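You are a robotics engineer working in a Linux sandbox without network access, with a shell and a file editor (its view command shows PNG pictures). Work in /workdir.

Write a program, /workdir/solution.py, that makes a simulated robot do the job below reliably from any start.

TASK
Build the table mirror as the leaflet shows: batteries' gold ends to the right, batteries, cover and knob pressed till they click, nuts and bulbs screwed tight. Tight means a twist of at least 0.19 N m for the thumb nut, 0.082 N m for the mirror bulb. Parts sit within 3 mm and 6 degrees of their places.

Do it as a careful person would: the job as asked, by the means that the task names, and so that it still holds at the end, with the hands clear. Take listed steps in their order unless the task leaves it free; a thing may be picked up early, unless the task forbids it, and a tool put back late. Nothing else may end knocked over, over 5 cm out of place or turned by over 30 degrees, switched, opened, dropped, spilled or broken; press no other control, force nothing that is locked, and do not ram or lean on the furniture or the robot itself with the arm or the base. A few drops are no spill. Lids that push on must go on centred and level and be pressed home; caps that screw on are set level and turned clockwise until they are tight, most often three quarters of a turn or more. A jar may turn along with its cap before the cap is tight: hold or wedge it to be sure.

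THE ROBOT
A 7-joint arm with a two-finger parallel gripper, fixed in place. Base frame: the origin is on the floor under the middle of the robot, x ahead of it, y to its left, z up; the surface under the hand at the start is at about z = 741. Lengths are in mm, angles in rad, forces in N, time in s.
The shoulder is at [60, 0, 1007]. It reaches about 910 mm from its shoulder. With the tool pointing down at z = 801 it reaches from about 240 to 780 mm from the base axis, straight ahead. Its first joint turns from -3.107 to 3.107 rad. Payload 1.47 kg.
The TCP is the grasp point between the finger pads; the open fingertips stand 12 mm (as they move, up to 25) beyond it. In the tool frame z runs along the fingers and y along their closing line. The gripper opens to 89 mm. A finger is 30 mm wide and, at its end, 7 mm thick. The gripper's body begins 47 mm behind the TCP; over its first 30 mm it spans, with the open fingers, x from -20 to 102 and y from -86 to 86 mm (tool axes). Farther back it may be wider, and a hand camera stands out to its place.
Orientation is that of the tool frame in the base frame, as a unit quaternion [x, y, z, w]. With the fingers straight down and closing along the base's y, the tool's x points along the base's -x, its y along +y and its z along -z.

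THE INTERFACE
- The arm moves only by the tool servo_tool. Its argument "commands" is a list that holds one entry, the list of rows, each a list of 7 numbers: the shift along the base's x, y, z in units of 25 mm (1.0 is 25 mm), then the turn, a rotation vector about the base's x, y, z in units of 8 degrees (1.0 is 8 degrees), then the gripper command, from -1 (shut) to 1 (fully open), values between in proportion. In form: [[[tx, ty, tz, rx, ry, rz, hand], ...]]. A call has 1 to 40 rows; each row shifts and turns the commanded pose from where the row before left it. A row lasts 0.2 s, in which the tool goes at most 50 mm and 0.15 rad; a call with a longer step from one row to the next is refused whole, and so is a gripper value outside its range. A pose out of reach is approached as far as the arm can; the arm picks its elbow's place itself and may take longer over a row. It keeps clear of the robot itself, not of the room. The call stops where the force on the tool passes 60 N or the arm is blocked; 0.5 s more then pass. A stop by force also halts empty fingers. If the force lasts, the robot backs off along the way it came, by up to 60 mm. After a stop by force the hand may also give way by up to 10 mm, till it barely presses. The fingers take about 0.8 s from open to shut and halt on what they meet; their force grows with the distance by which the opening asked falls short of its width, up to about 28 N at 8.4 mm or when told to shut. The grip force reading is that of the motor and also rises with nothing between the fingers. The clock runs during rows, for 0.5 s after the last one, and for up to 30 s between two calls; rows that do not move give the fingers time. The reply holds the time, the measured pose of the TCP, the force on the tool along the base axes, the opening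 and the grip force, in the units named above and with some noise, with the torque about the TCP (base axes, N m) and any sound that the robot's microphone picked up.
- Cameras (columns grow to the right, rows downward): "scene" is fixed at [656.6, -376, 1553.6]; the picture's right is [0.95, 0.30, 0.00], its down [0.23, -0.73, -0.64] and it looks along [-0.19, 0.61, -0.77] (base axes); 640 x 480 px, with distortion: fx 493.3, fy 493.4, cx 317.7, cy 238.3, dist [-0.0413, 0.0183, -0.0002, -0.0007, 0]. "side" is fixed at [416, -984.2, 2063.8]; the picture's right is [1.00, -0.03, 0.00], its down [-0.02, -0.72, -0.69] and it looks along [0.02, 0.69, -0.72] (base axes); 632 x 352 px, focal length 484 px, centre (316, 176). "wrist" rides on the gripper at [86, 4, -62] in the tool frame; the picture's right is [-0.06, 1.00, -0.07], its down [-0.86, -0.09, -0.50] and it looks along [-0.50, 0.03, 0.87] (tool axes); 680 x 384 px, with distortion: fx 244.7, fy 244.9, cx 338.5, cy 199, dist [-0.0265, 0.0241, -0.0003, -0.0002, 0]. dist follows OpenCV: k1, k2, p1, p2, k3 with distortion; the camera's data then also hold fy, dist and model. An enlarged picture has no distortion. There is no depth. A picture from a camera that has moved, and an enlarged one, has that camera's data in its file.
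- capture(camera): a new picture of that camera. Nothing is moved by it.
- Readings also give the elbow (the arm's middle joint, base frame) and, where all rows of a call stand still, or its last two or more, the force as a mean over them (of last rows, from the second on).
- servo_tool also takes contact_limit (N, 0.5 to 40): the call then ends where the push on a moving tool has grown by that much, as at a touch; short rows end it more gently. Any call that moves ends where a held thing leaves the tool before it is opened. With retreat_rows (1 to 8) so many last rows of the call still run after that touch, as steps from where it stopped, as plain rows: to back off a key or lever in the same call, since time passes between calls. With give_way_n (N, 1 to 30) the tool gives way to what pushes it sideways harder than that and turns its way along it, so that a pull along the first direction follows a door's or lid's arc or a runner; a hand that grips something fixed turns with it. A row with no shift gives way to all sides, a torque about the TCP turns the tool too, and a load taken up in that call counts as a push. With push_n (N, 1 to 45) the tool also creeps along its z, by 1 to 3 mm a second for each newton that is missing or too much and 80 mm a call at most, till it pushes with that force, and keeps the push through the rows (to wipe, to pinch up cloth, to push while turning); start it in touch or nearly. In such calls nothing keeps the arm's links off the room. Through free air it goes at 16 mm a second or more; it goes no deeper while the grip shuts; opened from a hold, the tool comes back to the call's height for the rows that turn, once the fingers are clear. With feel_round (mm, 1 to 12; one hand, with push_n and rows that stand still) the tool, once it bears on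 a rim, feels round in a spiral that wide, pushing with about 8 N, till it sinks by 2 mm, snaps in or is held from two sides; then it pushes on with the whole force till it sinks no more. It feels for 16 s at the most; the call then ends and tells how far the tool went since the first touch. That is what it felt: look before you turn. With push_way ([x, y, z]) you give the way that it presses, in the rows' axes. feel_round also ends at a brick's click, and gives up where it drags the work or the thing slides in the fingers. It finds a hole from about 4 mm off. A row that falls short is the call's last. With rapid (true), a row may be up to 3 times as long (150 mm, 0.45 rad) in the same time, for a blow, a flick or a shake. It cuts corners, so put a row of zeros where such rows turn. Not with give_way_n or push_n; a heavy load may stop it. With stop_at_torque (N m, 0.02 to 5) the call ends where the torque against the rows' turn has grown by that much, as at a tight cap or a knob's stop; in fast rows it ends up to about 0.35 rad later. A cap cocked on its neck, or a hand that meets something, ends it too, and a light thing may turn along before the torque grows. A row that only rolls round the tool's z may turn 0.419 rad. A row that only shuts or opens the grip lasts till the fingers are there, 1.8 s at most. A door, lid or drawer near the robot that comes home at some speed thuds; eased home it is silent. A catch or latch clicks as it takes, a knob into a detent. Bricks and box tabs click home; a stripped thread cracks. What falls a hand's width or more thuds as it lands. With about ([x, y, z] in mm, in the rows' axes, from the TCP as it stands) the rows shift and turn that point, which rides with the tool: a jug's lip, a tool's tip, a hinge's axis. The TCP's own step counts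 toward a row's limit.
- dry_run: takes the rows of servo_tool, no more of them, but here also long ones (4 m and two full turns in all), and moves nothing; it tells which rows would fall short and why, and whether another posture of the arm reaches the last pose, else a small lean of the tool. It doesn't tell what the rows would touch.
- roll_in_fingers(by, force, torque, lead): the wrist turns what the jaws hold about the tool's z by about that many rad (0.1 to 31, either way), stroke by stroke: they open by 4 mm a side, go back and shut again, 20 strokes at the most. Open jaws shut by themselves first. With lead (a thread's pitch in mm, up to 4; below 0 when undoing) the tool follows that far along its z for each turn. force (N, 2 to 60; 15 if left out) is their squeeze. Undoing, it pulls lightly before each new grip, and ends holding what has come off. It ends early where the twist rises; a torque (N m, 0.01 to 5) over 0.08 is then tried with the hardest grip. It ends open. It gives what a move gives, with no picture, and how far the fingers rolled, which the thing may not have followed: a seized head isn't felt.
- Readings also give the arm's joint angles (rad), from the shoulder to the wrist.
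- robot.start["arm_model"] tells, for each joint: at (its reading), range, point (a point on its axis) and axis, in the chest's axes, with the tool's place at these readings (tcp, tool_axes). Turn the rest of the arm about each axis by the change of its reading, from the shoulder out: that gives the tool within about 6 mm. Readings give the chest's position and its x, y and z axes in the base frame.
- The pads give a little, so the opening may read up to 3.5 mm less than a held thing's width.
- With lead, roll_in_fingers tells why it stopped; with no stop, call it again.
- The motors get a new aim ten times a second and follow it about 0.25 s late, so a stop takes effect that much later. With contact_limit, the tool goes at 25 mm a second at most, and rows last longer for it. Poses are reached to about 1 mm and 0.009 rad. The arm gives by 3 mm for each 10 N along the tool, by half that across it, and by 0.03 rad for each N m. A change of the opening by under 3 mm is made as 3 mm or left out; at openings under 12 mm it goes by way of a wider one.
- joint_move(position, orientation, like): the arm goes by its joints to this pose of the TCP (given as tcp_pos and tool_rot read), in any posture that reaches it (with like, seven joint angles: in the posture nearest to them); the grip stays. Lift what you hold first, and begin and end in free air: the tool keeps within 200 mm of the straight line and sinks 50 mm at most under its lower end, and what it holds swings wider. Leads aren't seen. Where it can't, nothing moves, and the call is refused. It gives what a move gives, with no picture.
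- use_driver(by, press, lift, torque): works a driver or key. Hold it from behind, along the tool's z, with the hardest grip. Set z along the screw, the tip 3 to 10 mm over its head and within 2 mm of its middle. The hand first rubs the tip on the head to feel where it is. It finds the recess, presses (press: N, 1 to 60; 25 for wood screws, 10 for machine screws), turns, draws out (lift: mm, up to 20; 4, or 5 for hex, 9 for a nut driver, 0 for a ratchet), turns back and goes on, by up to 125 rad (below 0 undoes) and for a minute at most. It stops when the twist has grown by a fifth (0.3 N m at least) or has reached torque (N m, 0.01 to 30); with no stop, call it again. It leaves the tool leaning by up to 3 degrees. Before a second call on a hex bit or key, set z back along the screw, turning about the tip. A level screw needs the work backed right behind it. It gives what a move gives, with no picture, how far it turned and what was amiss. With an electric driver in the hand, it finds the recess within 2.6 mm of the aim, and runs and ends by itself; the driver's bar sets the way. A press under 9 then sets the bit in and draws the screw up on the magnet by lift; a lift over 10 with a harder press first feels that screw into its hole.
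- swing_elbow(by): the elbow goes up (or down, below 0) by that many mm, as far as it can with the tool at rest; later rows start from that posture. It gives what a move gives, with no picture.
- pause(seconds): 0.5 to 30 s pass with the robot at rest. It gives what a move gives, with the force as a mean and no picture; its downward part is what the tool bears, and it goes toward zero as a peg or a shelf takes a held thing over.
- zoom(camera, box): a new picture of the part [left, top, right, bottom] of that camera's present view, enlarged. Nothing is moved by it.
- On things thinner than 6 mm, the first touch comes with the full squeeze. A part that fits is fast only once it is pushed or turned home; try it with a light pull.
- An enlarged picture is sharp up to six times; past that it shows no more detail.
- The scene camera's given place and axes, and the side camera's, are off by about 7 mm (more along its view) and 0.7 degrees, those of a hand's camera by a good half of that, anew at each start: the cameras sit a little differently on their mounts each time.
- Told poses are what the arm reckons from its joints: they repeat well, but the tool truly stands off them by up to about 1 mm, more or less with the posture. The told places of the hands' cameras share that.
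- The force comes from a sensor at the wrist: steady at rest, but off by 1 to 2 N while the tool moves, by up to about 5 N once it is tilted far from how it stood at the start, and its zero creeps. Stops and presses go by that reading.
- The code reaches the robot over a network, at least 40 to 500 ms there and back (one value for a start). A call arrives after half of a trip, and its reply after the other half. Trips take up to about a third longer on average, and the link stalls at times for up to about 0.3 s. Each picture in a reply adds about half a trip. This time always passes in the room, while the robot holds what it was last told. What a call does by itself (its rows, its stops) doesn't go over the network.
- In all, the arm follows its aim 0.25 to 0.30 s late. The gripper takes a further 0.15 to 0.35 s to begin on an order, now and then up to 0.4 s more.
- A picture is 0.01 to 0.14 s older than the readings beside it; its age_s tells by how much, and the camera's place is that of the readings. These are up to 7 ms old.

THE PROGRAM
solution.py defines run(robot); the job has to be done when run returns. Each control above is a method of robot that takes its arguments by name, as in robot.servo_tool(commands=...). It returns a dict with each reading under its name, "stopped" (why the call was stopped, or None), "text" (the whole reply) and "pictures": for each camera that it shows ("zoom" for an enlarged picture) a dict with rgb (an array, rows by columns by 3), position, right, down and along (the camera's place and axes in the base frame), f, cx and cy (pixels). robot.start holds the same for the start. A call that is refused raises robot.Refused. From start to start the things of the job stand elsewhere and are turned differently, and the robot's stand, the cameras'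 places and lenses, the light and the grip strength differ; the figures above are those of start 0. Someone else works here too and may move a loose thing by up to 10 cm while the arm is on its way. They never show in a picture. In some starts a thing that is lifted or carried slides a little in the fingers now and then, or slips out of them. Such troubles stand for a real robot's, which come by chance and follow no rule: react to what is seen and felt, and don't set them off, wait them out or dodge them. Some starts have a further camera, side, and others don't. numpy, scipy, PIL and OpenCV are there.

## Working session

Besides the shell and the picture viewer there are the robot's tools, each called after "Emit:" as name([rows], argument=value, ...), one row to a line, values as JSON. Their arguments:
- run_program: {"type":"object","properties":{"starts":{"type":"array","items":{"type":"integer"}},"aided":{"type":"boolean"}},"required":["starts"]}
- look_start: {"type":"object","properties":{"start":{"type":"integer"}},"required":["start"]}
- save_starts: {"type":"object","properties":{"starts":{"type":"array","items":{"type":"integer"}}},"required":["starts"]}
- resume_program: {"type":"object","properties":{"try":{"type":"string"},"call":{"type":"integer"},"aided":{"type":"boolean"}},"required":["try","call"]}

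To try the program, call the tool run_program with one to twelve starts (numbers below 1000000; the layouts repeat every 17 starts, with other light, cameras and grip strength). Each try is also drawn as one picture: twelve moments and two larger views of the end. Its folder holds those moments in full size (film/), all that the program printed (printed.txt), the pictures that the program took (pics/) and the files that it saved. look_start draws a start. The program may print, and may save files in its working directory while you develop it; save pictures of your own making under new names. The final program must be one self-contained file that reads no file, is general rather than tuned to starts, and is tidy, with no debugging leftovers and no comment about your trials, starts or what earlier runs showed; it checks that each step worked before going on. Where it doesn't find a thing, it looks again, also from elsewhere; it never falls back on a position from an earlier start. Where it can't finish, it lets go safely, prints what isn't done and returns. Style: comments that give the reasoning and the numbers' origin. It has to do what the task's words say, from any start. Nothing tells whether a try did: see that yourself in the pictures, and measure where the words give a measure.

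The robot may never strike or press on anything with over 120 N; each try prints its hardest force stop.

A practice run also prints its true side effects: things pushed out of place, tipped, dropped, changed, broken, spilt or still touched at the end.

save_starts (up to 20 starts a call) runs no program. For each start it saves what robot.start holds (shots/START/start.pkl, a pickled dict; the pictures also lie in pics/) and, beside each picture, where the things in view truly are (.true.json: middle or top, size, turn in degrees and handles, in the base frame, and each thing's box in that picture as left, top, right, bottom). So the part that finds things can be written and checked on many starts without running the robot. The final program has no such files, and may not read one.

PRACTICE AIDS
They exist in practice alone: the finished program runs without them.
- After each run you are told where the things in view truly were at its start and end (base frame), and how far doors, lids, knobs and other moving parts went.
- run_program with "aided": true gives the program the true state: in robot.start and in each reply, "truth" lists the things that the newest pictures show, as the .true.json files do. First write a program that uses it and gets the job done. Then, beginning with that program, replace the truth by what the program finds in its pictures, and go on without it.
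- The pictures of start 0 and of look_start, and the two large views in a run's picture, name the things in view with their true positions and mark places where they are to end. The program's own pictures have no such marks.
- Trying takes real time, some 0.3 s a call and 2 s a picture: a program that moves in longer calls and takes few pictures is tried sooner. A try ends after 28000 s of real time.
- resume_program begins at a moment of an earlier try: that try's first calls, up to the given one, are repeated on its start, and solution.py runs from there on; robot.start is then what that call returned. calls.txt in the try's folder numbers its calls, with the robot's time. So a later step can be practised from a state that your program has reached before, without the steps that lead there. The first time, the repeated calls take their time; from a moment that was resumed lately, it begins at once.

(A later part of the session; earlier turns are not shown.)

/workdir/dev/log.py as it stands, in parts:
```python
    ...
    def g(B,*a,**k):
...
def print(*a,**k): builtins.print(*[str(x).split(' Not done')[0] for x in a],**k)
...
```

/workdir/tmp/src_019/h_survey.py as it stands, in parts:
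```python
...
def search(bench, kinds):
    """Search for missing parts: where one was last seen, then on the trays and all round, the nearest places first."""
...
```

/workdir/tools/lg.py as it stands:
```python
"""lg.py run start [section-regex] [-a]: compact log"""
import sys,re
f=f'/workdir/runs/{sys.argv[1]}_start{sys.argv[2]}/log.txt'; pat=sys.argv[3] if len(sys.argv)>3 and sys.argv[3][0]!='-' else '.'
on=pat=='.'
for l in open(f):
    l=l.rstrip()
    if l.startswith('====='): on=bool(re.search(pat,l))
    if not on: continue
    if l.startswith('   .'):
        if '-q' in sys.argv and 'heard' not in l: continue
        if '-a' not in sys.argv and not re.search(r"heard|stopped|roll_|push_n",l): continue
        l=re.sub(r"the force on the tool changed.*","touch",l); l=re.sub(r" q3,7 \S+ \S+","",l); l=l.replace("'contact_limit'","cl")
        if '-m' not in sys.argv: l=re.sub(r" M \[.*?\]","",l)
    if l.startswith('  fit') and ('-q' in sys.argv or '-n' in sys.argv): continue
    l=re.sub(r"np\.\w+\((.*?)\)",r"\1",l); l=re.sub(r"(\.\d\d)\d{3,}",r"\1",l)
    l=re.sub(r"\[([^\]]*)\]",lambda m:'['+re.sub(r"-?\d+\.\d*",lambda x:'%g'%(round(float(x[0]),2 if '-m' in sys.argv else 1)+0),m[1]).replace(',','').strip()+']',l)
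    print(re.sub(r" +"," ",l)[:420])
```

View /workdir/tmp/a.png

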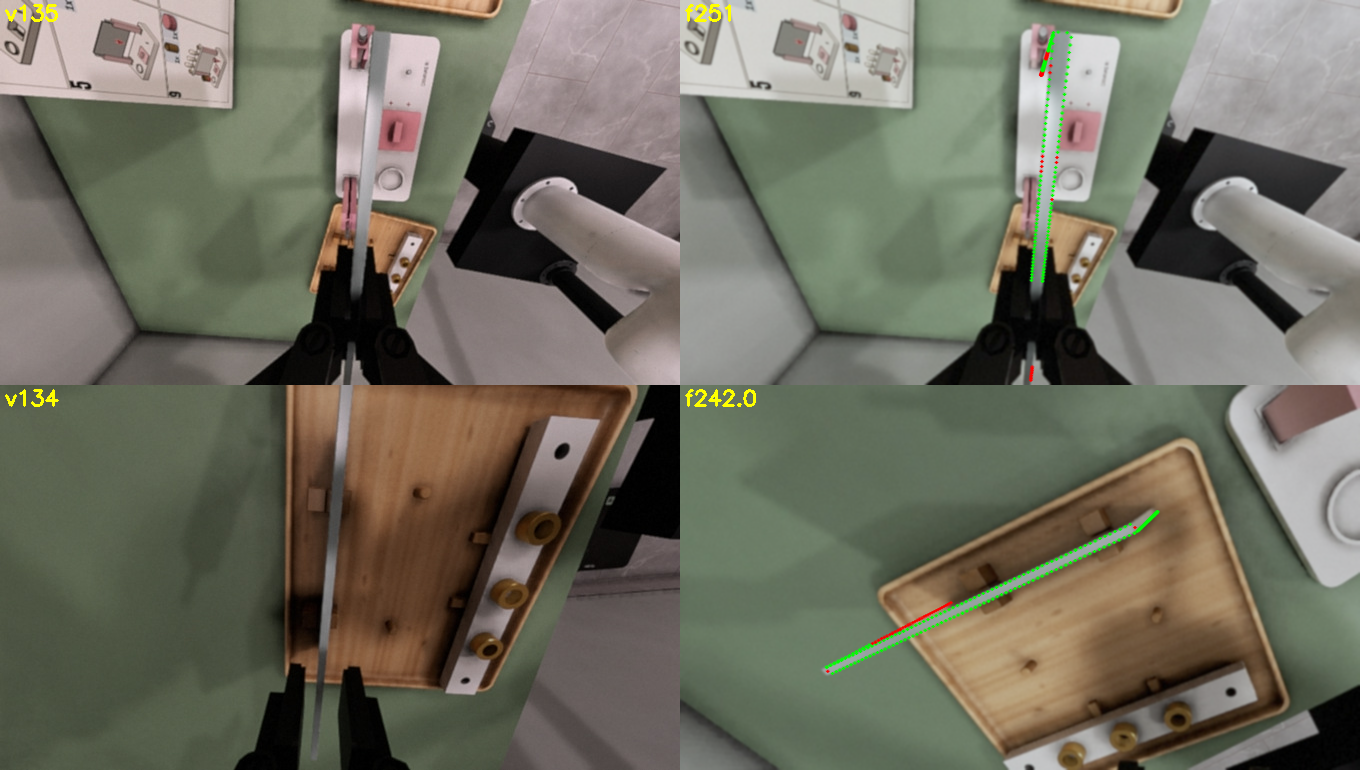

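```bash
cd /workdir && cat > tools/low.py <<'E'
import sys,re,glob,collections
C=collections.defaultdict(collections.Counter)
for run in sys.argv[1:]:
  for f in glob.glob(f'/workdir/runs/{run}_start*/log.txt'):
    for m in re.finditer(r' > lower (.*?) +t [\d.]+\n(.*?)(?: < lower \((?:np\.)?(\w)|SETBACK)',open(f).read(),re.S):
        C[m[1].split()[-1]][(m[3] or 'X')+str(m[2].count("'feel_round'"))]+=1
for k,c in C.items(): print(k,dict(sorted(c.items())))
E
python3 tools/low.py 016 019; python3 tools/lg.py 019 66 'mount cover' -n | grep -v '> track_base\|> look_in\|> offset\|> plan' | head -24 | cut -c1-200; python3 tools/lg.py 019 53 'mount cup' -q | grep -v '> track_base\|> look_in\|> offset\|> plan\|> find' | head -50 | cut -c1-120
```

```text
battery {'T0': 38}
cover {'T0': 20}
pillar {'T0': 20, 'T1': 18, 'T2': 2}
pane {'F1': 2, 'F2': 4, 'T0': 17}
bar {'T0': 12, 'T1': 5}
nut {'T0': 33, 'T1': 1}
bulb {'T0': 48}
cup {'T0': 16, 'T1': 1}
knob {'T0': 12, 'T1': 5}
===== mount cover t 280.4
 > inspect cover t 280.4
 < offset [369.2 -23.8 61.5] cpu 0.0
 < plan_move ('cost 0.02 g0.00 w11 open 23 part 17 tilt 0 0', array([0 0 3.8])) cpu 0.0
 > take cover t 287.2
 < look_in_hand (array([-0.2 -0.2 28.3]), array([1.5 0.1 -57.3])) cpu 0.0
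 < track_base (True, array([519 -51.6 736.1]), -96.59) cpu 0.1
 . 305.5 joint [497.8 -29.3 858.4] err [0 0 0] F [-0.1 0.1 0] w 0.0 22.5 heard: thud | stopped: the held thing left the tool; the commanded pose is now the measured one
SETBACK in mount : the held thing left the tool; the commanded pose is now the measured one
 > recover t 305.5
 < track_base (True, array([518.8 -51.5 736.1]), -96.59) cpu 0.1
===== mount cover t 308.6
 > scan t 308.6
 > find cover t 322.5
 < find [array([499 -30 772])] cpu 1.4
 > inspect cover t 322.5
 > inspect cover t 328.1
 < offset [19.7 -0.3 2] cpu 0.0
 < plan_move ('cost 0.05 g0.00 w11 open 23 part 17 tilt 0 0', array([0 0 3.8])) cpu 0.0
 > take cover t 331.9
 < look_in_hand (array([-0.1 -0.3 21.6]), array([0.4 0 -57.3])) cpu 0.0
 < track_base (True, array([518.7 -51.7 736.1]), -96.61) cpu 0.1
 < look_in_hand (array([0 -0.3 21.8]), array([0.7 0.1 -57.3])) cpu 0.0
 < track_base (True, array([518.8 -51.5 736.1]), -96.56) cpu 0.1
===== mount cup t 1544.8
 > inspect cup t 1544.8
SETBACK in inspect : the cup is no longer where it was
 > recover t 1551.9
 < track_base (True, array([528.7 239.7 734.7]), -53.67) cpu 0.1
===== mount cup t 1556.2
 > scan t 1556.2
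 < find [array([443 304 782])] cpu 1.8
 > inspect cup t 1572.4
SETBACK in inspect : the cup is no longer where it was
 > scan t 1583.6
 < find [] cpu 1.7
 > scan t 1601.5
 < find [array([451 281 781])] cpu 2.3
 > inspect cup t 1618.0
SETBACK in inspect : the cup is no longer where it was
 > scan t 1626.0
 < find [] cpu 1.5
 > scan t 1646.0
 < find [array([451 311 766])] cpu 1.9
 > inspect cup t 1663.1
SETBACK in inspect : the cup is no longer where it was
 > scan t 1672.5
 < find [] cpu 1.6
 > scan t 1688.2
 < find [] cpu 1.6
 > scan t 1719.3
 < find [] cpu 1.6
 > scan t 1737.2
 < find [] cpu 1.6
 > scan t 1756.7
 < find [] cpu 1.6
 > scan t 1775.5
 < find [array([ 692 -161 764])] cpu 1.7
 > inspect cup t 1792.5
 > inspect cup t 1799.2
 < offset [506.7 -24.8 0] cpu 0.0
 < plan_move ('cost 0.31 g0.00 w40 open 52 part 46 tilt 10 10', array([2.4 0 27.7])) cpu 0.9
 > take cup t 1803.8
 < look_in_hand (array([2.2 -0.2 24.3]), array([-9.9 0 -56.4])) cpu 0.0
 < track_base (True, array([528.7 240.6 734.7]), -53.79) cpu 0.1
 < look_in_hand (array([2.2 -0.2 24.3]), array([-9.9 0.1 -56.4])) cpu 0.0
 < track_base (True, array([528.5 240.7 734.7]), -53.76) cpu 0.1
 > lower cup t 1830.4
 < look_in_hand (array([2.9 -0.3 23.9]), array([-10.5 0.1 -56.3])) cpu 0.0
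 < lower (True, array([-89.2 -33.5 31.6])) cpu 0.1
 > check_seat cup cup t 1852.9
 < track_base (True, array([524 242.6 734.7]), -54.32) cpu 0.1
 < offset [5.4 1.9 1.7] cpu 0.0
 < offset [4.5 0.1 0.9] cpu 0.0
```

```bash
cd /workdir && grep -E 'fit [0-9]+ cup' runs/019_start53/log.txt | awk '$8>0.42' | cut -c1-75 | head -24; for s in 55 59 63; do echo $s; grep -B3 'SETBACK in inspect' runs/019_start$s/log.txt | grep '  fit' | awk 'NR%2==0' | cut -c1-75; done; grep -E 'fit [0-9]+ cup' runs/019_start55/log.txt | awk '$8>0.5' | cut -c1-75 | head -8
```

```text
  fit 63 cup v29+12 r 5.0 share 0.71 at [451.96 298.29 778.35] moved [-0.98
  fit 506 cup v252+2 r 6 share 0.56 at [449.03 300.85 774.58] moved [-2.94 
  fit 507 cup v252+2 r 6 share 0.55 at [449.04 300.8  774.53] moved [-2.93 
  fit 509 cup v258+12 r 5.0 share 0.44 at [463.85 279.31 782.59] moved [-1.
  fit 510 cup v258+12 r 5.0 share 0.47 at [442.76 304.09 782.46] moved [-0.
  fit 514 cup v274+12 r 5.0 share 0.44 at [438.45 292.14 781.22] moved [ 0.
  fit 515 cup v286+12 r 5.0 share 0.60 at [450.57 280.81 780.58] moved [-0.
  fit 518 cup v286+12 r 5.0 share 0.45 at [448.36 280.41 765.01] moved [ 1.
  fit 519 cup v286+12 r 5.0 share 0.45 at [416.97 299.19 793.31] moved [-0.
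  fit 520 cup v286+12 r 5.0 share 0.49 at [486.13 328.49 791.11] moved [-0.
  fit 524 cup v314+12 r 5.0 share 0.48 at [450.53 310.51 765.63] moved [-0.
  fit 525 cup v314+12 r 5.0 share 0.52 at [464.07 297.92 763.71] moved [ 2.
  fit 526 cup v326+2 r 6 share 0.43 at [449.24 308.78 767.55] moved [-1.29 
  fit 528 cup v390+12 r 5.0 share 0.78 at [ 691.98 -160.95  764.03] moved [
  fit 530 cup v402+2 r 6 share 0.99 at [ 692.56 -157.62  768.35] moved [0.5
  fit 531 cup v402+2 r 6 share 0.99 at [ 692.56 -157.62  768.35] moved [0.5
  fit 534 cup v406+2 r 6 share 0.99 at [ 692.47 -157.88  768.21] moved [-0.
  fit 535 cup v406+2 r 6 share 0.99 at [ 692.47 -157.88  768.21] moved [-0.
  fit 538 cup v410+1 r 2.5 share 0.99 at [ 692.76 -157.7   768.17] moved [ 
  fit 539 cup v406+3 r 1.5 share 1.00 at [ 692.56 -157.83  768.16] moved [ 
  fit 540 cup v411+1 r 2.65 share 0.99 at [474.76 292.35 973.63] moved [ 0.
  fit 542 cup v414+1 r 2.65 share 0.98 at [474.99 293.82 842.76] moved [ 0.
  fit 544 cup v417+1 r 2.65 share 0.96 at [454.75 291.09 796.75] moved [-0.
  fit 546 cup v420+1 r 4 share 0.77 at [446.27 293.76 794.88] moved [ 0.58 
55
  fit 677 bulb v332+2 r 6 share 0.12 at [598.16 -32.89 749.94] moved [-1.46
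  fit 821 cup v377+2 r 6 share 0.27 at [387.14 367.5  792.3 ] moved [ 2.11 
  fit 827 cup v395+2 r 6 share 0.47 at [374.03 366.3  780.87] moved [ 1.85 
  fit 834 cup v411+2 r 6 share 0.20 at [382.83 337.5  797.51] moved [-0.69 
  fit 840 cup v439+2 r 6 share 0.25 at [374.85 378.59 777.78] moved [ 0.03 
  fit 847 cup v467+2 r 6 share 0.43 at [382.67 371.7  790.78] moved [-2.91 
59
  fit 276 nut v147+2 r 6 share 0.03 at [ 64.27 552.92 754.38] moved [ 1.   
  fit 280 nut v165+2 r 6 share 0.41 at [147.63 655.36 758.03] moved [1.34 0
  fit 285 nut v181+2 r 6 share 0.39 at [232.36 604.91 756.42] moved [ 1.65 
  fit 288 nut v197+2 r 6 share 0.38 at [144.01 656.85 764.31] moved [-1.84 
63
  fit 353 nut v180+2 r 6 share 0.02 at [243.19 363.12 749.08] moved [ 0.3  
  fit 362 nut v199+2 r 6 share 0.42 at [349.61 453.23 752.25] moved [ 1.34 
  fit 367 nut v239+2 r 6 share 0.36 at [291.61 537.04 754.64] moved [-0.23 
  fit 372 nut v291+2 r 6 share 0.44 at [304.4  538.03 752.2 ] moved [-1.01 
  fit 375 nut v319+2 r 6 share 0.55 at [657.42 103.94 748.71] moved [ 0.15 
  fit 69 cup v30+12 r 5.0 share 0.66 at [385.03 369.73 789.93] moved [ 1.86
  fit 837 cup v427+12 r 5.0 share 0.51 at [374.82 378.86 781.07] moved [-0.
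  fit 849 cup v531+12 r 5.0 share 0.98 at [ 611.62 -125.37  769.55] moved [
  fit 850 cup v531+12 r 5.0 share 0.51 at [ 612.7  -135.88  753.21] moved [
  fit 853 cup v543+2 r 6 share 1.00 at [ 611.18 -125.31  768.97] moved [-0.
  fit 854 cup v543+2 r 6 share 1.00 at [ 611.17 -125.31  768.95] moved [-0.
  fit 857 cup v547+2 r 6 share 1.00 at [ 611.37 -125.18  769.22] moved [0.2
  fit 858 cup v547+2 r 6 share 1.00 at [ 611.38 -125.18  769.25] moved [0.2
```

```bash
cd /workdir && cat > tools/shares.py <<'E'
import sys,re,glob,collections,numpy as np
D=collections.defaultdict(lambda:collections.defaultdict(list))
for run in sys.argv[1:]:
  for f in glob.glob(f'/workdir/runs/{run}_start*/log.txt'):
    s=open(f).read(); s=re.sub(r'   \. .*\n','',s); tag=re.search(r'start(\d+)',f)[1]
    for m in re.finditer(r' > inspect (\w+) .*\n  fit (\d+) .*share (\S+) .*\n  fit .*share (\S+) ',s): D['inspect'][m[1]].append((max(float(m[3]),float(m[4])),tag,m[2]))
    for m in re.finditer(r' > take (\w+) .*\n  fit (\d+) .*share (\S+) ',s): D['take'][m[1]].append((float(m[3]),tag,m[2]))
    for m in re.finditer(r' > look_in_hand .*\n((?:  fit .*\n)+)',s): D['hand'][m[1].split()[2]].append((max(map(float,re.findall(r'share (\S+)',m[1]))),tag,m[1].split()[1]))
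    for m in re.finditer(r'  fit (\d+) (\w+) v\d+\+1 r 4 share (\S+) .*\n > offset',s): D['check'][m[2]].append((float(m[3]),tag,m[1]))
for w,d in D.items():
    print(w,'; '.join(f"{k} {np.median([x[0] for x in v]):.2f}: "+' '.join('%.2f(%s/%s)'%x for x in sorted(x for x in v if x[0]>0.45)[:3] if x[0]<0.8) for k,v in d.items()))
E
python3 tools/shares.py 016 019; python3 tools/lg.py 019 55 'right bulb' -n -q | grep -v '> track_base\|> look_in\|offset\|> plan' | head -14 | cut -c1-150;  python3 tools/lg.py 019 62 'right nut' -n -a | grep -B8 -m1 SETB | cut -c1-150; python3 tools/lg.py 016 42 'right bulb' -n -a | grep -B4 -m1 SETB | cut -c1-150;
```

```text
inspect battery 0.94: 0.59(41/125); cover 0.98: ; pillar 0.88: 0.52(42/299) 0.57(38/221) 0.59(42/100); pane 0.93: ; bar 0.89: ; nut 0.99: 0.55(63/374); bulb 0.91: 0.50(57/424) 0.74(47/584) 0.75(47/562); cup 0.99: 0.48(55/826) 0.56(53/506); knob 0.95: 0.77(60/442) 0.79(35/632)
take battery 0.95: ; cover 0.96: ; pillar 0.97: ; pane 0.85: 0.65(57/226) 0.65(64/248) 0.69(59/243); bar 0.97: ; nut 0.99: ; bulb 0.93: 0.74(41/485) 0.75(58/543) 0.76(66/615); cup 0.99: ; knob 0.97: 0.74(60/445) 0.77(35/637) 0.77(39/510)
hand battery 0.91: 0.72(58/166) 0.77(58/138) 0.78(38/170); cover 0.99: ; pillar 0.98: ; pane 0.88: 0.73(64/480) 0.75(64/534) 0.76(64/250); bar 0.91: ; nut 0.98: ; bulb 0.76: 0.55(59/560) 0.60(59/506) 0.61(59/613); cup 0.99: ; knob 0.93: 
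check battery 0.92: ; cover 0.99: ; pillar 0.97: ; pane 0.91: ; bar 0.92: 0.78(41/285); nut 0.99: ; bulb 0.76: 0.52(63/573) 0.54(62/428) 0.55(41/477); cup 0.96: 0.77(53/546); knob 0.97: 
===== mount right bulb t 1595.0
 > inspect bulb t 1595.0
 < plan_move None cpu 0.0
 > lay_out bulb t 1600.0
 < plan_move None cpu 0.3
 < plan_move None cpu 0.9
 < plan_move ('cost 2.13 g0.35 w30 open 42 part 36 tilt 35 55', array([-2.9 0 32.2])) cpu 0.7
 < plan_move ('cost 1.25 g1.20 w30 open 42 part 36 tilt 0 0', array([-2 0 38.4])) cpu 3.6
 > take bulb t 1600.0
SETBACK in take : the fingers did not get the bulb
 > recover t 1616.7
 < track_base (False, array([453.1 281.2 734.2]), -66.54) cpu 0.3
===== mount right bulb t 1623.6
 > scan t 1623.6
 > take nut t 782.1
 . 786.5 servo 1 [757.6 -57.5 854.2] err [0.1 0.2 -0.1] F [-1.1 -0.6 -1.3] w 33.5 0.0
 . 788.2 servo 1 [757.5 -57.4 875.6] err [0 0.3 -0.6] F [-1 -0.7 -1.4] w 33.5 0.1
 . 790.6 joint [704.4 -115.8 876.5] err [-53.1 -58.1 0.3] F [-1.2 -0.3 -1.4] w 33.5 0.0
 . 791.8 servo 3 [704.4 -115.5 826.3] err [0.6 0.3 0.1] F [-0.8 -0.6 -1.8] w 33.5 0.0
 . 793.7 servo 5 [721.1 -126.4 817.2] err [0.2 -0.1 -0.2] F [-0.8 -1 -1.3] w 33.5 0.0
 . 796.2 servo 9 {cl: 4} [721 -126.3 782.4] err [0.1 -0.1 0] F [-0.7 -0.9 -1.7] w 33.5 0.1
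 . 797.7 servo 1 [721.1 -126.1 782.3] err [0.2 0.1 -0.1] F [-0.7 -0.7 -1.6] w 0.0 23.1
SETBACK in take : the fingers did not get the nut
 . 2854.5 joint [752.8 127.5 840.2] err [22.1 -80.5 -30.1] F [-1.5 -0.3 -0.4] w 40.0 0.0
 . 2857.5 servo 4 [770.7 135 831.3] err [-0.2 0.2 0.1] F [-1.6 -0.5 -0.4] w 40.0 0.0
 . 2860.7 servo 9 {cl: 4} [770.9 135.2 796.1] err [0 0.5 -0.1] F [-1.6 -0.6 -0.2] w 40.0 0.1
 . 2863.0 servo 1 [773 135.6 804.9] err [2.1 0.8 8.7] F [-1.8 -0.8 4.8] w 0.0 22.0
SETBACK in take : the fingers did not get the bulb
```

```bash
cd /workdir && python3 tools/lg.py 019 62 'right nut' -q | grep -E '< plan|SETB' | cut -c1-150; python3 - <<'E'
import re,glob,collections
C=collections.defaultdict(list)
for f in glob.glob('/workdir/runs/01[689]_start*/log.txt'):
    s=open(f).read(); s=re.sub(r'(   \. |  fit).*\n','',s)
    for m in re.finditer(r" < plan_move \('cost \S+ g(\S+) w(\d+) open (\d+) .* tilt (\d+) (\d+)', array\(\[(.*)\]\).*\n > take (\w+).*\n(.*)",s):
        if float(m[1])>0.55 : C[m[7]].append('%s g%s t%s [%s]'%('FAIL' if 'did not get' in m[8] else '',m[1],m[4],' '.join('%d'%round(float(x)) for x in m[6].split(','))))
for k,v in C.items(): print(k,';'.join(f'{a}x{n}' for a,n in sorted(collections.Counter(v).items())))
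E
python3 tools/lg.py 019 62 'right nut' | grep -m4 'fit .* nut' | cut -c1-120
```

```text
 < plan_move None cpu 0.1
 < plan_move ('cost 0.39 g0.17 w27 open 34 part 33 tilt 0 0', array([5 0 2.3])) cpu 1.0
SETBACK in take : the fingers did not get the nut
 < plan_move ('cost 0.00 g0.00 w27 open 39 part 33 tilt 0 0', array([0 0 2.3])) cpu 0.0
battery  g0.80 t0 [-2 -6 0]x1; g0.80 t0 [-2 6 0]x1; g0.80 t1 [0 0 0]x1; g0.80 t2 [0 0 0]x2; g1.05 t1 [0 6 0]x1; g1.05 t10 [2 0 0]x1; g1.05 t20 [2 0 0]x3; g1.14 t0 [-5 11 0]x1; g1.14 t1 [-5 11 0]x3; g1.17 t46 [6 0 -1]x1; g1.30 t10 [2 -6 0]x1; g1.30 t2 [2 6 0]x1; g1.30 t30 [2 -6 0]x4; g1.30 t30 [2 6 0]x1; g1.89 t40 [2 11 0]x1; g2.25 t2 [-4 0 -24]x1; g2.50 t11 [2 0 24]x1
bulb  g0.60 t36 [-1 0 31]x1; g0.70 t20 [-2 0 38]x1; g0.70 t20 [2 0 34]x1; g0.70 t20 [2 0 38]x1; g0.70 t31 [-2 0 37]x1; g0.85 t34 [-1 0 35]x2; g0.85 t34 [1 0 31]x1; g0.85 t35 [1 0 31]x1; g0.85 t35 [1 0 35]x1; g0.85 t36 [1 0 33]x1; g0.85 t39 [1 0 34]x2; g0.95 t20 [0 0 37]x2; g1.20 t11 [-2 0 35]x1; g1.20 t2 [2 0 37]x1; g1.20 t3 [-2 0 34]x1; g1.20 t31 [2 0 36]x1; g1.20 t31 [2 0 37]x1; g1.20 t9 [-2 0 34]x1; g1.70 t21 [-2 0 27]x1; g1.75 t10 [-5 0 33]x1; g1.75 t20 [-9 6 33]x1; g2.20 t6 [-2 0 23]x1;FAIL g1.20 t0 [-2 0 38]x1;FAIL g1.20 t4 [-2 0 35]x1
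nut  g0.56 t0 [-9 0 3]x2; g0.67 t0 [5 0 8]x1; g0.67 t10 [5 0 9]x1; g0.67 t20 [5 0 10]x1
 fit 263 nut v171+2 r 6 share 0.99 at [725.1 -128.8 762.2] moved [-0.3 -0.3 0.1] turn [0 0 3.6]
 fit 264 nut v171+2 r 6 share 0.99 at [725.1 -128.8 762.2] moved [-0.3 -0.3 0.1] turn [0 0 3.6]
 fit 269 nut v175+1 r 2.5 share 0.99 at [725.1 -128.7 762.3] moved [0 0.1 0] turn [0 0 0]
 fit 270 nut v171+3 r 1.5 share 1.00 at [725.1 -128.8 762.5] moved [0 0 0.2] turn [0 0 0.6]
```

```bash
cd /workdir && wc -l src/*.py && cat src/j_job.py
```

```text
  167 src/a_geometry.py
  340 src/b_vision.py
  184 src/c_shapes.py
  182 src/d_arm.py
  135 src/e_finding.py
  128 src/f_bench.py
  123 src/g_grasps.py
  183 src/h_survey.py
  230 src/i_handling.py
  279 src/j_job.py
 1951 total
# ---------------------------------------------------------------------------
# The job: the leaflet's steps in their order.
# ---------------------------------------------------------------------------

# A part's place in the base's axes; how far over it the part is clear of what guides it in;
# and how far over it the part may come to rest before it is pressed or screwed home.
Seat = namedtuple("Seat", "name kind at axes rise proud")
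UPRIGHT = np.eye(4)
SEATS = [
    Seat("rear battery", "battery", (0, WELL_Y + CELL_PITCH / 2, 17.5), LYING, 14, 15),    # gold end to the right
    Seat("front battery", "battery", (0, WELL_Y - CELL_PITCH / 2, 17.5), LYING, 14, 15),
    Seat("cover", "cover", (0, WELL_Y, DECK), UPRIGHT, 4, 5),
    Seat("left pillar", "pillar", (-ROD_X, ROD_Y, DECK), UPRIGHT, ROD_TOP - DECK, 2.5),
    Seat("right pillar", "pillar", (ROD_X, ROD_Y, DECK), turn(np.pi * Z), ROD_TOP - DECK, 2.5),
    Seat("pane", "pane", (0, ROD_Y, DECK + 4.7), UPRIGHT, ROD_TOP - DECK - 4.7, 25),
    Seat("light bar", "bar", (0, ROD_Y, DECK + PILLAR_TOP), UPRIGHT, 32, 3),
    Seat("left nut", "nut", (-ROD_X, ROD_Y, DECK + PILLAR_TOP + BAR_TOP), UPRIGHT, 16, 11.5),
    Seat("right nut", "nut", (ROD_X, ROD_Y, DECK + PILLAR_TOP + BAR_TOP), UPRIGHT, 16, 11.5),
    Seat("left bulb", "bulb", (-SOCKET_PITCH, ROD_Y, 178.5), UPRIGHT, 12, 10.3),
    Seat("middle bulb", "bulb", (0, ROD_Y, 178.5), UPRIGHT, 12, 10.3),
    Seat("right bulb", "bulb", (SOCKET_PITCH, ROD_Y, 178.5), UPRIGHT, 12, 10.3),
    Seat("cup", "cup", (*CUP_AT, DECK), UPRIGHT, 8, 2.5),
    Seat("knob", "knob", (*KNOB_AT, DECK), UPRIGHT, 12, 6),
]
DROP = 12.0     # the fingers' ribs do not fit the well: a battery may have to be let go this far over its place


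def place_of(bench, seat):
    return bench.base.T @ shift(np.multiply(seat.at, bench.scale)) @ seat.axes


def draw_base_nearer(bench):
    """Screwing needs the tool upright. If a thread is too far out for that, slide the base in by its battery well."""
    arm, base, home = bench.arm, bench.base, bench.base.middle
    inward, others = heading(-bench.outward(home)), all_solids(t for t in bench.things if t is not base)

    def ease(by):
        return bench.chain.ease([frame(-Z, -level(inward), base.at(*seat.at) + by + (seat.rise + 20 + grip) * Z)
                                 for seat in SEATS for kind, grip in (("nut", 26), ("bulb", 52)) if seat.kind == kind]).min()

    for _ in range(3):
        # It has to stay within 5 cm of where it stood, and clear of everything else.
        ways = [home + far * level(inward + aside) - base.middle for far in range(5, 46, 5) for aside in (0, 0.3, -0.3, 0.6, -0.6)]
        ways = [by for by in ways if others.distance(base.skin()[::3] + by).min() > 4 and ease(by) > ease(0)]
        if ease(0) > 0.03 or not ways:
            return
        by = max(ways, key=lambda by: min(ease(by), 0.15))
        opening = 60 * base.scale - 17      # the fingers' backs then span the well, with 2 mm to spare each side
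        poses = np.array([frame(-Z, side * base.T[:3, 0], base.at(0, WELL_Y, DECK) + (fingertip(opening) - 6) * Z)
                          for side in (-1, 1)])
        inside = poses[bench.chain.ease(poses).argmax()]
        bench.travel(raised(inside, 40))
        arm.jaws(opening)
        come_over(bench, inside, 15)
        if arm.feel_down(inside[2, 3], 4) and gap(arm.tool, inside) > 3:
            raise Setback("the fingers did not get into the well")
        # Before the base follows, the fingers take up their play in the well, 10 by 2 mm, and the arm gives by 3.
        slack = base.T[:3, :3] @ (np.clip(by @ base.T[:3, :3] / 5, -1, 1) * [12, 5, 0])
        arm.glide(shift(by + slack) @ arm.aim, step=3)
        arm.glide(shift(-slack) @ arm.aim, step=3)
        arm.jaws(opening - 6)
        base.T = shift(by) @ base.T
        bench.travel(bench.within_reach(raised(arm.aim, 200)))
        track_base(bench, base.at(0, WELL_Y, DECK))


def offset(bench, seat, thing):
    """How far the part is beside its place and over it, and by what angle it is off."""
    place = place_of(bench, seat)
    miss = (thing.T - place)[:3, 3]
    turns = symmetries(thing.kind)
    if len(turns) > 2:
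        angle = angle_between(thing.T[:3, 2], place[:3, 2])
    else:
        angle = min(np.linalg.norm(turn_between(T, place)) for T in thing.T @ turns)
    return np.hypot(*miss[:2]), miss[2], angle


def fetch(bench, seat):
    """Get a part for the seat into the hand; return it with the plan, or with None if it is on the seat already.

    One that lies awkwardly is first laid out where it can be gripped as it must be.
    """
    place = place_of(bench, seat)
    search(bench, [seat.kind])
    if not (parts := bench.loose(place[:3, 3], seat.kind)):
        raise Setback(f"no {seat.kind} is to be found")
    thing = min(parts, key=lambda part: part.lying)     # those that stand go first, and leave more room
    for _ in range(5):
        views = inspect(bench, thing)
        beside, over, angle = offset(bench, seat, thing)
        if beside < 3 and over < seat.proud * bench.scale and angle < 0.1:
            return thing, None
        goal = raised(place, DROP * (seat.kind == "battery"))
        if plan := plan_move(bench, thing, [[goal]], seat.rise * bench.scale, to_mount=True):
            take(bench, thing, plan, views)
            return thing, plan
        if not lay_out(bench, thing, views):
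            make_room(bench, thing)
    raise Setback(f"the {seat.kind} cannot be gripped as it must be")


def bring(bench, seat, plan):
    """Carry the part to over its seat, measure both there, and return the pose that it is to have."""
    arm, rise = bench.arm, seat.rise * bench.scale
    relative = inverse(bench.base.T) @ plan.goal
    # The first look is from over the rods, in case the base has been moved.
    for height in sorted({max(rise, (ROD_TOP - seat.at[2] - 1) * bench.scale), rise}, reverse=True):
        for _ in range(2):
            goal = bench.base.T @ relative
            bench.travel(bench.within_reach(stand_off(goal @ inverse(bench.in_hand), height)))
            look_in_hand(bench)
            if track_base(bench, goal[:3, 3] + rise * Z):
                break
    goal = bench.base.T @ relative
    if seat.kind == "bulb":         # the sockets are on the bar, which has some play on the rods
        bar = bench.of_kind("bar")[0]
        seen = bar.moved(bar.T)
        screens = bench.obstacles(bar) + bench.held.solids()
        if fit(seen, [arm.look(goal[:3, 3], 45)], 2, (1, 1, 0), (0, 0, 0.005), screens) > SEEN:
            goal[:2, 3] = seen.at(round(put(inverse(bar.T), goal[:3, 3])[0] / SOCKET_PITCH) * SOCKET_PITCH, 0, 0)[:2]
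    return goal


def lower(bench, seat, goal):
    """Lower the held part to the pose goal, and tell whether it got there. Where it meets a rim, feel round for the hole.

    The fits have about 0.5 mm of play, no more than the arm's own scatter.
    """
    arm, proud = bench.arm, seat.proud * bench.scale

    def left():
        return (arm.tool @ bench.in_hand)[2, 3] - place_of(bench, seat)[2, 3]

    come_over(bench, goal @ inverse(bench.in_hand), seat.rise * bench.scale + 8)
    entry, stuck_at = arm.aim, np.inf
    for _ in range(5):
        height = (goal @ inverse(bench.in_hand))[2, 3] - 6
        if seat.kind == "battery":      # till the ribs, 8 mm behind the fingertips, are 1 mm over the deck
            height = bench.base.at(0, 0, DECK)[2] + fingertip(arm.width) - 7
        touched = arm.feel_down(height, 6, step=3)
        if left() > proud:
            look_in_hand(bench)     # it may only have slid down in the fingers
        check_held(bench)
        if left() < proud:
            return True
        if touched:
            if left() > stuck_at - 1.5:
                break
            stuck_at = left()
            arm.bear_down(6, feel_round=3)
        if np.hypot(*(arm.tool - entry)[:2, 3]) > 5.5:      # it is sliding off, or dragging the base along
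            break
    return not lift(bench, entry[2, 3] - arm.aim[2, 3])     # a part that is caught is in its seat or thread after all


def press(bench, seat, thing):
    """Press the part with the shut fingers till it clicks; it takes up to 42 N, and the robot stops at 60."""
    arm = bench.arm
    sides = np.radians(range(0, 360, 15 if seat.kind == "knob" else 180))
    touch(bench, thing.top, heading(bench.base.T[:3, 0]) + sides, 12)
    first_touch = arm.aim
    for _ in range(20):             # the arm gives, so each step adds about 5 N
        if "snap" in arm.heard or arm.follow([raised(arm.aim, -2)], rest=2) or arm.force[2] > 49:
            break
    if "snap" not in arm.heard:     # it may be caught on an edge: rub it in
        arm.glide(first_touch, step=8, rest=2)
        arm.bear_down(45, feel_round=3)
    arm.glide(raised(pose(first_touch[:3, :3], arm.tool[:3, 3]), 25), step=8)
    if "snap" not in arm.heard:
        raise Setback(f"the {seat.name} did not click")


def screw(bench, seat, thing):
    """Turn the part, a turn at a time, till it is down on its seat and tight. The hand is round it already."""
    arm, thread = bench.arm, THREADS[seat.kind]
    for _ in range(12):             # a nut takes about 7 turns, a bulb 3
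        tight = arm.roll(2 * np.pi, thread.pitch, thread.torque)
        if fit(thing, [arm.look(thing.skin(), 15)], 4, (0.7, 0.7, 3), 0, bench.obstacles(thing)) < 0.5:
            break
        if tight and offset(bench, seat, thing)[1] < 2:
            # The twist's reading jitters and may have stopped it early: one more short, harder stroke makes sure.
            arm.roll(0.5, thread.pitch, 1.5 * thread.torque)
            return rise_over(bench, thing)
        # The part may have slid in the fingers on its way here, and the strokes make the hand wander.
        arm.glide(screwing_grip(thing, arm.aim[:3, 0]), step=3, rest=1)
        if tight:                   # it jams before it is down: cross-threaded
            arm.roll(-np.pi, thread.pitch, 2 * thread.torque)
    raise Setback(f"the {seat.name} does not screw down")


def screwing_grip(thing, camera_side):
    thread = THREADS[thing.kind]
    return frame(-Z, camera_side, thing.at(0, 0, thread.tips) + fingertip(thread.width) * Z)


def straddle(bench, thing):
    """Bring the open fingers down round a part that sits on its thread."""
    arm = bench.arm
    grip = screwing_grip(thing, bench.outward(thing.middle))
    arm.jaws(THREADS[thing.kind].width * thing.scale + 10)
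    bench.travel(raised(grip, 45))
    arm.feel_down(grip[2, 3], 4, step=4)


def check_seat(bench, seat, thing):
    """See that the part is within the task's 3 mm and 6 degrees of its place."""
    arm, before, views = bench.arm, bench.base.T, []
    bench.travel(bench.within_reach(stand_off(arm.aim, 10)))
    track_base(bench, thing.middle)
    thing.T = bench.base.T @ inverse(before) @ thing.T

    def sits():
        seen = thing.moved(thing.T)
        share = fit(seen, views, 4, (0.7, 0.7, 2), (0.03, 0.03, 0.1), bench.obstacles(thing), shift(thing.middle))
        beside, over, angle = offset(bench, seat, seen)
        return share > SEEN and np.hypot(beside, over) < 3 and angle < np.radians(6)

    views.append(arm.look(thing.skin(), 10))
    if not sits():      # one view tells little along its own line of sight
        for T in bench.stereo(thing):
            bench.travel(T)
            views.append(arm.look(thing.skin(), 10))
        if not sits():
            raise Setback(f"the {seat.name} does not sit in its place")
    thing.T = pose(thing.T[:3, :3], place_of(bench, seat)[:3, 3])


def mount(bench, seat):
    """Do one of the leaflet's steps."""
    arm = bench.arm
    thing, plan = fetch(bench, seat)
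    if plan:
        arm.heard = ""
        if not any(lower(bench, seat, goal := bring(bench, seat, plan)) for _ in range(3)):
            raise Setback(f"the {seat.name} does not go down into its place")
        reached = pose(goal[:3, :3], (arm.tool @ bench.in_hand)[:3, 3])
        if seat.kind not in THREADS:
            let_go(bench, plan.parting)
            reached[2, 3] = place_of(bench, seat)[2, 3]
        thing.T, bench.held = reached, None
    elif seat.kind in THREADS:
        straddle(bench, thing)
    if seat.kind in THREADS:
        screw(bench, seat, thing)
    elif seat.kind in ("battery", "cover", "knob") and "snap" not in arm.heard:
        press(bench, seat, thing)
    check_seat(bench, seat, thing)
    bench.mounted.append(thing)
    arm.heard = ""


def insist(bench, tries, step, *arguments):
    """Do a step; after a setback free the hand and begin it again."""
    for left in reversed(range(tries)):
        try:
            return step(bench, *arguments)
        except Setback:
            recover(bench)
            if not left:
                raise


def prepare(bench):
    survey(bench)
    draw_base_nearer(bench)


def run(robot):
    bench = Bench(robot)
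    try:
        insist(bench, 3, prepare)
        for seat in SEATS:
            insist(bench, 9, mount, seat)
        print("The table mirror is built.")
    except Setback as why:
        print(f"Stopped, since {why}. Not done: {', '.join(seat.name for seat in SEATS[len(bench.mounted):])}.")
    with contextlib.suppress(Setback):
        bench.arm.move(bench.climb(bench.arm.aim, bench.table + 380))
```

```bash
cd /workdir && cat src/i_handling.py
```

```text
# ---------------------------------------------------------------------------
# Taking a part and putting it down.
# ---------------------------------------------------------------------------

def come_over(bench, T, height):
    """Go across to over the tool pose T, as high as the reach allows, then down to that height above it."""
    arm = bench.arm
    overs = [raised(T, by) for by in np.linspace(max(arm.aim[2, 3] - T[2, 3], height), height, 6)]
    over = overs[np.argmax(np.r_[bench.chain.ease(overs[:-1]) > 0, True])]
    arm.move(line(arm.aim, over, 10) + line(over, overs[-1], 10), rest=1)
    arm.settle()


def check_held(bench):
    if bench.arm.width < 1.5:       # the thinnest part, the pane, is 4 mm thick
        raise Setback(f"the {bench.held.kind} has slipped out of the fingers")


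def lift(bench, by):
    """Raise the held part; tell whether it came freely. Parts weigh under 2 N; a caught one would lift the mirror."""
    arm, start = bench.arm, bench.arm.aim
    caught = arm.feel(by * Z, 5, step=4)
    check_held(bench)
    if caught:
        arm.glide(start, step=2)
    return not caught


def take(bench, thing, plan, views):
    """Grip the thing as planned and lift it a little."""
    arm = bench.arm
    thing.T = plan.start
    arm.jaws(plan.opening)
    bench.travel(stand_off(backed(thing.T @ plan.grasp.T, 22), 0))
    # It may have been moved while the arm was on its way.
    view, middle = arm.look(thing.skin(), 8), thing.middle
    share = fit_resting(bench, thing, [view], 2.5, 0.3)
    if share < 0.5 or np.linalg.norm(thing.middle - middle) > 2 + thing.shape.radius / 40:
        raise Setback(f"the {thing.kind} has been moved")
    thing.T = plan.start
    fit_resting(bench, thing, views + [view], 1.5)
    grip = thing.T @ plan.grasp.T
    bench.failed_grips.append(grip)     # till it has proved itself
    come_over(bench, backed(grip, 35), 0)
    if arm.feel((grip - arm.aim)[:3, 3], 4, step=4) and gap(arm.tool, grip) > 2:
        for other in bench.loose(middle)[:3]:
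            bench.forget(other)
        raise Setback(f"the fingers met something beside the {thing.kind}")
    arm.jaws(0)
    bench.held, bench.taken_from = thing, thing.T
    # The pads centre it and turn it square to themselves; only its place between them stays as measured.
    off = inverse(arm.tool) @ grip
    bench.in_hand = shift(off[:3, 3] * [1, 0, 1]) @ turn(turn_between(np.eye(4), off) * Y) @ inverse(plan.grasp.T)
    if not max(plan.grasp.width - 4, 1.5) < arm.width < plan.grasp.width + 3:
        raise Setback(f"the fingers did not get the {thing.kind}")
    if not lift(bench, 25):
        raise Setback(f"the {thing.kind} is caught")
    bench.failed_grips.pop()


def look_in_hand(bench):
    """Measure how the held thing sits. Mostly it has slid down the pads, if at all; it can also shift and swing."""
    thing, arm = bench.held, bench.arm
    check_held(bench)
    thing.T = arm.tool @ bench.in_hand
    view = arm.look(np.r_[thing.skin(), thing.skin() - 10 * Z], 8)
    about, best = view.tool @ shift(15 * Z), (0.0, None)
    slides = [(shift(-down * Z), (0.4, 0.3, 3), 0.015) for down in range(0, 24, 3)]
    swings = [(about @ shift([x, 0, z]) @ turn(angle * Y) @ inverse(about), (3, 0.3, 3), 0.15)
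              for angle in (0, 0.2, -0.2, 0.5, -0.5) for x in (0, 5, -5) for z in (0, 6, 14)]
    for trials in (slides[:1], slides[1:], swings):
        for change, slide, tilt in trials:
            guess = thing.moved(change @ view.tool @ bench.in_hand)
            share = fit(guess, [view], 2.5 + 10 * tilt, slide, (0.004, tilt, 0.01), bench.obstacles(), about)
            best = max(best, (share - 0.002 * gap(guess.T, thing.T) - 0.4 * tilt, guess.T), key=lambda pair: pair[0])
        if best[0] > (0.92 if len(trials) == 1 else 0.75):
            break
    if best[0] < 0.5:
        raise Setback(f"the {thing.kind} sits askew in the fingers")
    thing.T, bench.in_hand = best[1], inverse(view.tool) @ best[1]


def let_go(bench, opening):
    """Open the fingers no wider than there is room for, and draw them up past the thing."""
    arm, thing = bench.arm, bench.held
    thing.T, bench.held = arm.tool @ bench.in_hand, None
    arm.jaws(opening)
    rise_over(bench, thing)


def rise_over(bench, thing):
    arm = bench.arm
    lowest = hand_solids(arm.width).placed(arm.aim).skin(100)[:, 2].min()
    by = max(thing.top[2] + 8 - lowest, 10)
    arm.move([bench.within_reach(T) for T in line(arm.aim, backed(arm.aim, by), 7)])


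def set_down(bench, goal, opening):
    """Put the held thing down at the pose goal. That goes by touch, as it may have slid down in the fingers."""
    arm, thing = bench.arm, bench.held
    tool = goal @ inverse(bench.in_hand)
    bench.travel(raised(tool, 30))
    check_held(bench)
    come_over(bench, tool, 25)
    arm.feel_down(tool[2, 3] - 8, 3, step=2)
    let_go(bench, opening)
    thing.T = goal


def free_spots(bench, thing):
    """The roomiest places between the trays and the base, where the table is sure to be, or on the tray with the rack."""
    points = np.concatenate([other.skin() for other in bench.things if other is not thing])
    outline = cv2.convexHull(np.float32(np.concatenate([t.skin()[:, :2] for t in bench.of_kind("base", "tray", "rack")])))
    ticks = np.arange(-400, 401, 12)
    grid = [bench.base.middle[:2] + step for step in itertools.product(ticks, ticks)]
    floors = [[np.r_[xy, bench.table] for xy in grid if cv2.pointPolygonTest(outline, xy.tolist(), True) > 20]]
    floors += [[rack.at(x, y, TRAY_FLOOR) for x in range(-90, 91, 10) for y in range(-80, 31, 10)]
               for rack in bench.of_kind("rack")]
    rated, spots = [], []
    for floor in map(np.array, floors):
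        room = cKDTree(points[points[:, 2] > floor[0, 2] + 2.5, :2]).query(floor[:, :2])[0]
        reach = np.hypot(*(floor - bench.chain.shoulder).T[:2])
        merit = np.minimum(room, 70) - 0.3 * np.maximum(abs(reach - 470) - 110, 0)
        rated += zip(merit - 0.02 * np.linalg.norm(floor - thing.middle, axis=1), floor)
    for _, spot in sorted(rated, key=lambda pair: -pair[0]):
        if len(spots) < 4 and all(np.linalg.norm(spot - other) > 60 for other in spots):
            spots.append(spot)
    return spots


def parking_poses(bench, thing, rest):
    """For each free spot, the poses in which the thing has room there, on the face that it has in rest."""
    obstacles = bench.obstacles(thing)
    round_about_z = rest[2, 2] > 0.5 and len(symmetries(thing.kind)) > 2
    for spot in free_spots(bench, thing) if thing.kind != "pane" else ():       # the pane stands in its holder only
        goals = [shift(spot) @ turn(np.radians(yaw) * Z) @ rest for yaw in range(0, 1 if round_about_z else 360, 30)]
        if goals := [T for T in goals if obstacles.distance(thing.moved(raised(T, 8)).skin()).min() > 6]:
            yield goals


def plan_lay_out(bench, thing, left_out=()):
    """A plan to move a part to a free spot, the right way up, so that it can be gripped afresh, or None.

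    To stand a fallen part up, the hand must lean far along it. In the open that
    costs about 2; where it costs over 3, the part is first laid out in the open.
    """
    right, *wrong = rests(thing.kind, thing.scale)
    choices = list(parking_poses(bench, thing, right))
    if thing.lying and wrong:
        def standing_up(T, limit):
            return plan_move(bench, thing.moved(T), choices, 10, left_out=[thing, *left_out], limit=limit)

        if plan := standing_up(thing.T, 3):
            return plan
        rest = max(wrong, key=lambda T: T[2, :3] @ thing.T[2, :3])
        top_to_robot = (T for goals in parking_poses(bench, thing, rest)
                        for T in sorted(goals, key=lambda T: T[:3, 2] @ bench.outward(T[:3, 3]))[:7])
        stages = itertools.islice(([T] for T in top_to_robot if standing_up(T, 2.5)), 2)
        return plan_move(bench, thing, itertools.chain(stages, choices), 10, left_out=left_out)
    return plan_move(bench, thing, choices, 10, left_out=left_out)


def lay_out(bench, thing, views):
    """Move a part to a free spot; tell whether there was a way to."""
    if plan := plan_lay_out(bench, thing):
        take(bench, thing, plan, views)
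        set_down(bench, plan.goal, plan.parting)
    return bool(plan)


def draw_out(bench, thing):
    """Set the fingertips on a part that is wedged in and draw it to where it can be gripped; tell whether there was a way to."""
    arm, obstacles, skin = bench.arm, bench.obstacles(thing), thing.skin() + 3 * Z
    tight = min(obstacles.distance(skin).min(), 0) - 1      # it may rub along what it touches now
    sides = heading(thing.T[:3, 2]) + np.radians(range(0, 360, 15))
    for by in (far * level(side) for far in (20, 35, 50) for side in sides):
        there = thing.moved(shift(by) @ thing.T)
        if (all(obstacles.distance(skin + step).min() > tight for step in np.linspace(0 * by, by, 12))
                and plan_move(bench, there, [[raised(there.T, 60)]], 10, left_out=[thing], limit=3)):
            touch(bench, thing.top, sides, 6)
            arm.bear_down(4, line(arm.aim, shift(by) @ arm.aim, 2))
            thing.T = there.T
            rise_over(bench, thing)
            return True
    return False


def make_room(bench, thing):
    """Lay out a neighbour that keeps the fingers off the thing, or else draw the thing out."""
    neighbours = bench.loose(thing.middle)[1:4]
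    for left_out in [[other] for other in neighbours] + [neighbours]:
        if plan_lay_out(bench, thing, left_out) and any(lay_out(bench, other, inspect(bench, other)) for other in left_out):
            return
    if not draw_out(bench, thing):
        raise Setback(f"the fingers cannot get at the {thing.kind}")


def put_back(bench):
    """Put the held part back. A bulb, which may have been perched on an edge, goes to a free spot."""
    thing, width, goal = bench.held, bench.arm.width + 1, bench.taken_from
    if not lift(bench, 15):
        return let_go(bench, width + 6)
    with contextlib.suppress(Setback):      # it has to go down even if it cannot be made out
        look_in_hand(bench)
    for goals in parking_poses(bench, thing, rests("bulb", thing.scale)[0]) if thing.kind == "bulb" else ():
        goals = goals[0] @ symmetries("bulb")
        stance = best_stance(bench, goals @ inverse(bench.in_hand), width, bench.obstacles(), 10, gaps=(3,))
        if stance is not NO_STANCE:
            goal = goals[stance.which]
            break
    return set_down(bench, goal, width + 6)


def recover(bench):
    """After a setback: put back what is still held, free the hand, and see whether the base has been shifted."""
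    arm = bench.arm
    arm.follow([], rest=3)
    if bench.held and arm.width >= 1.5:
        with contextlib.suppress(Setback):
            put_back(bench)
    if thing := bench.held:
        if arm.width >= 1.5:        # it could not be carried back: it goes down where it is
            arm.feel_down(bench.table, 3, step=4)
            arm.jaws(arm.width + 7)
        thing.T, bench.held = arm.tool @ bench.in_hand, None
        bench.forget(thing)
    arm.follow(line(arm.aim, bench.within_reach(raised(arm.aim, 40)), 8))
    if bench.base:
        with contextlib.suppress(Setback):
            track_base(bench, bench.base.middle)
```

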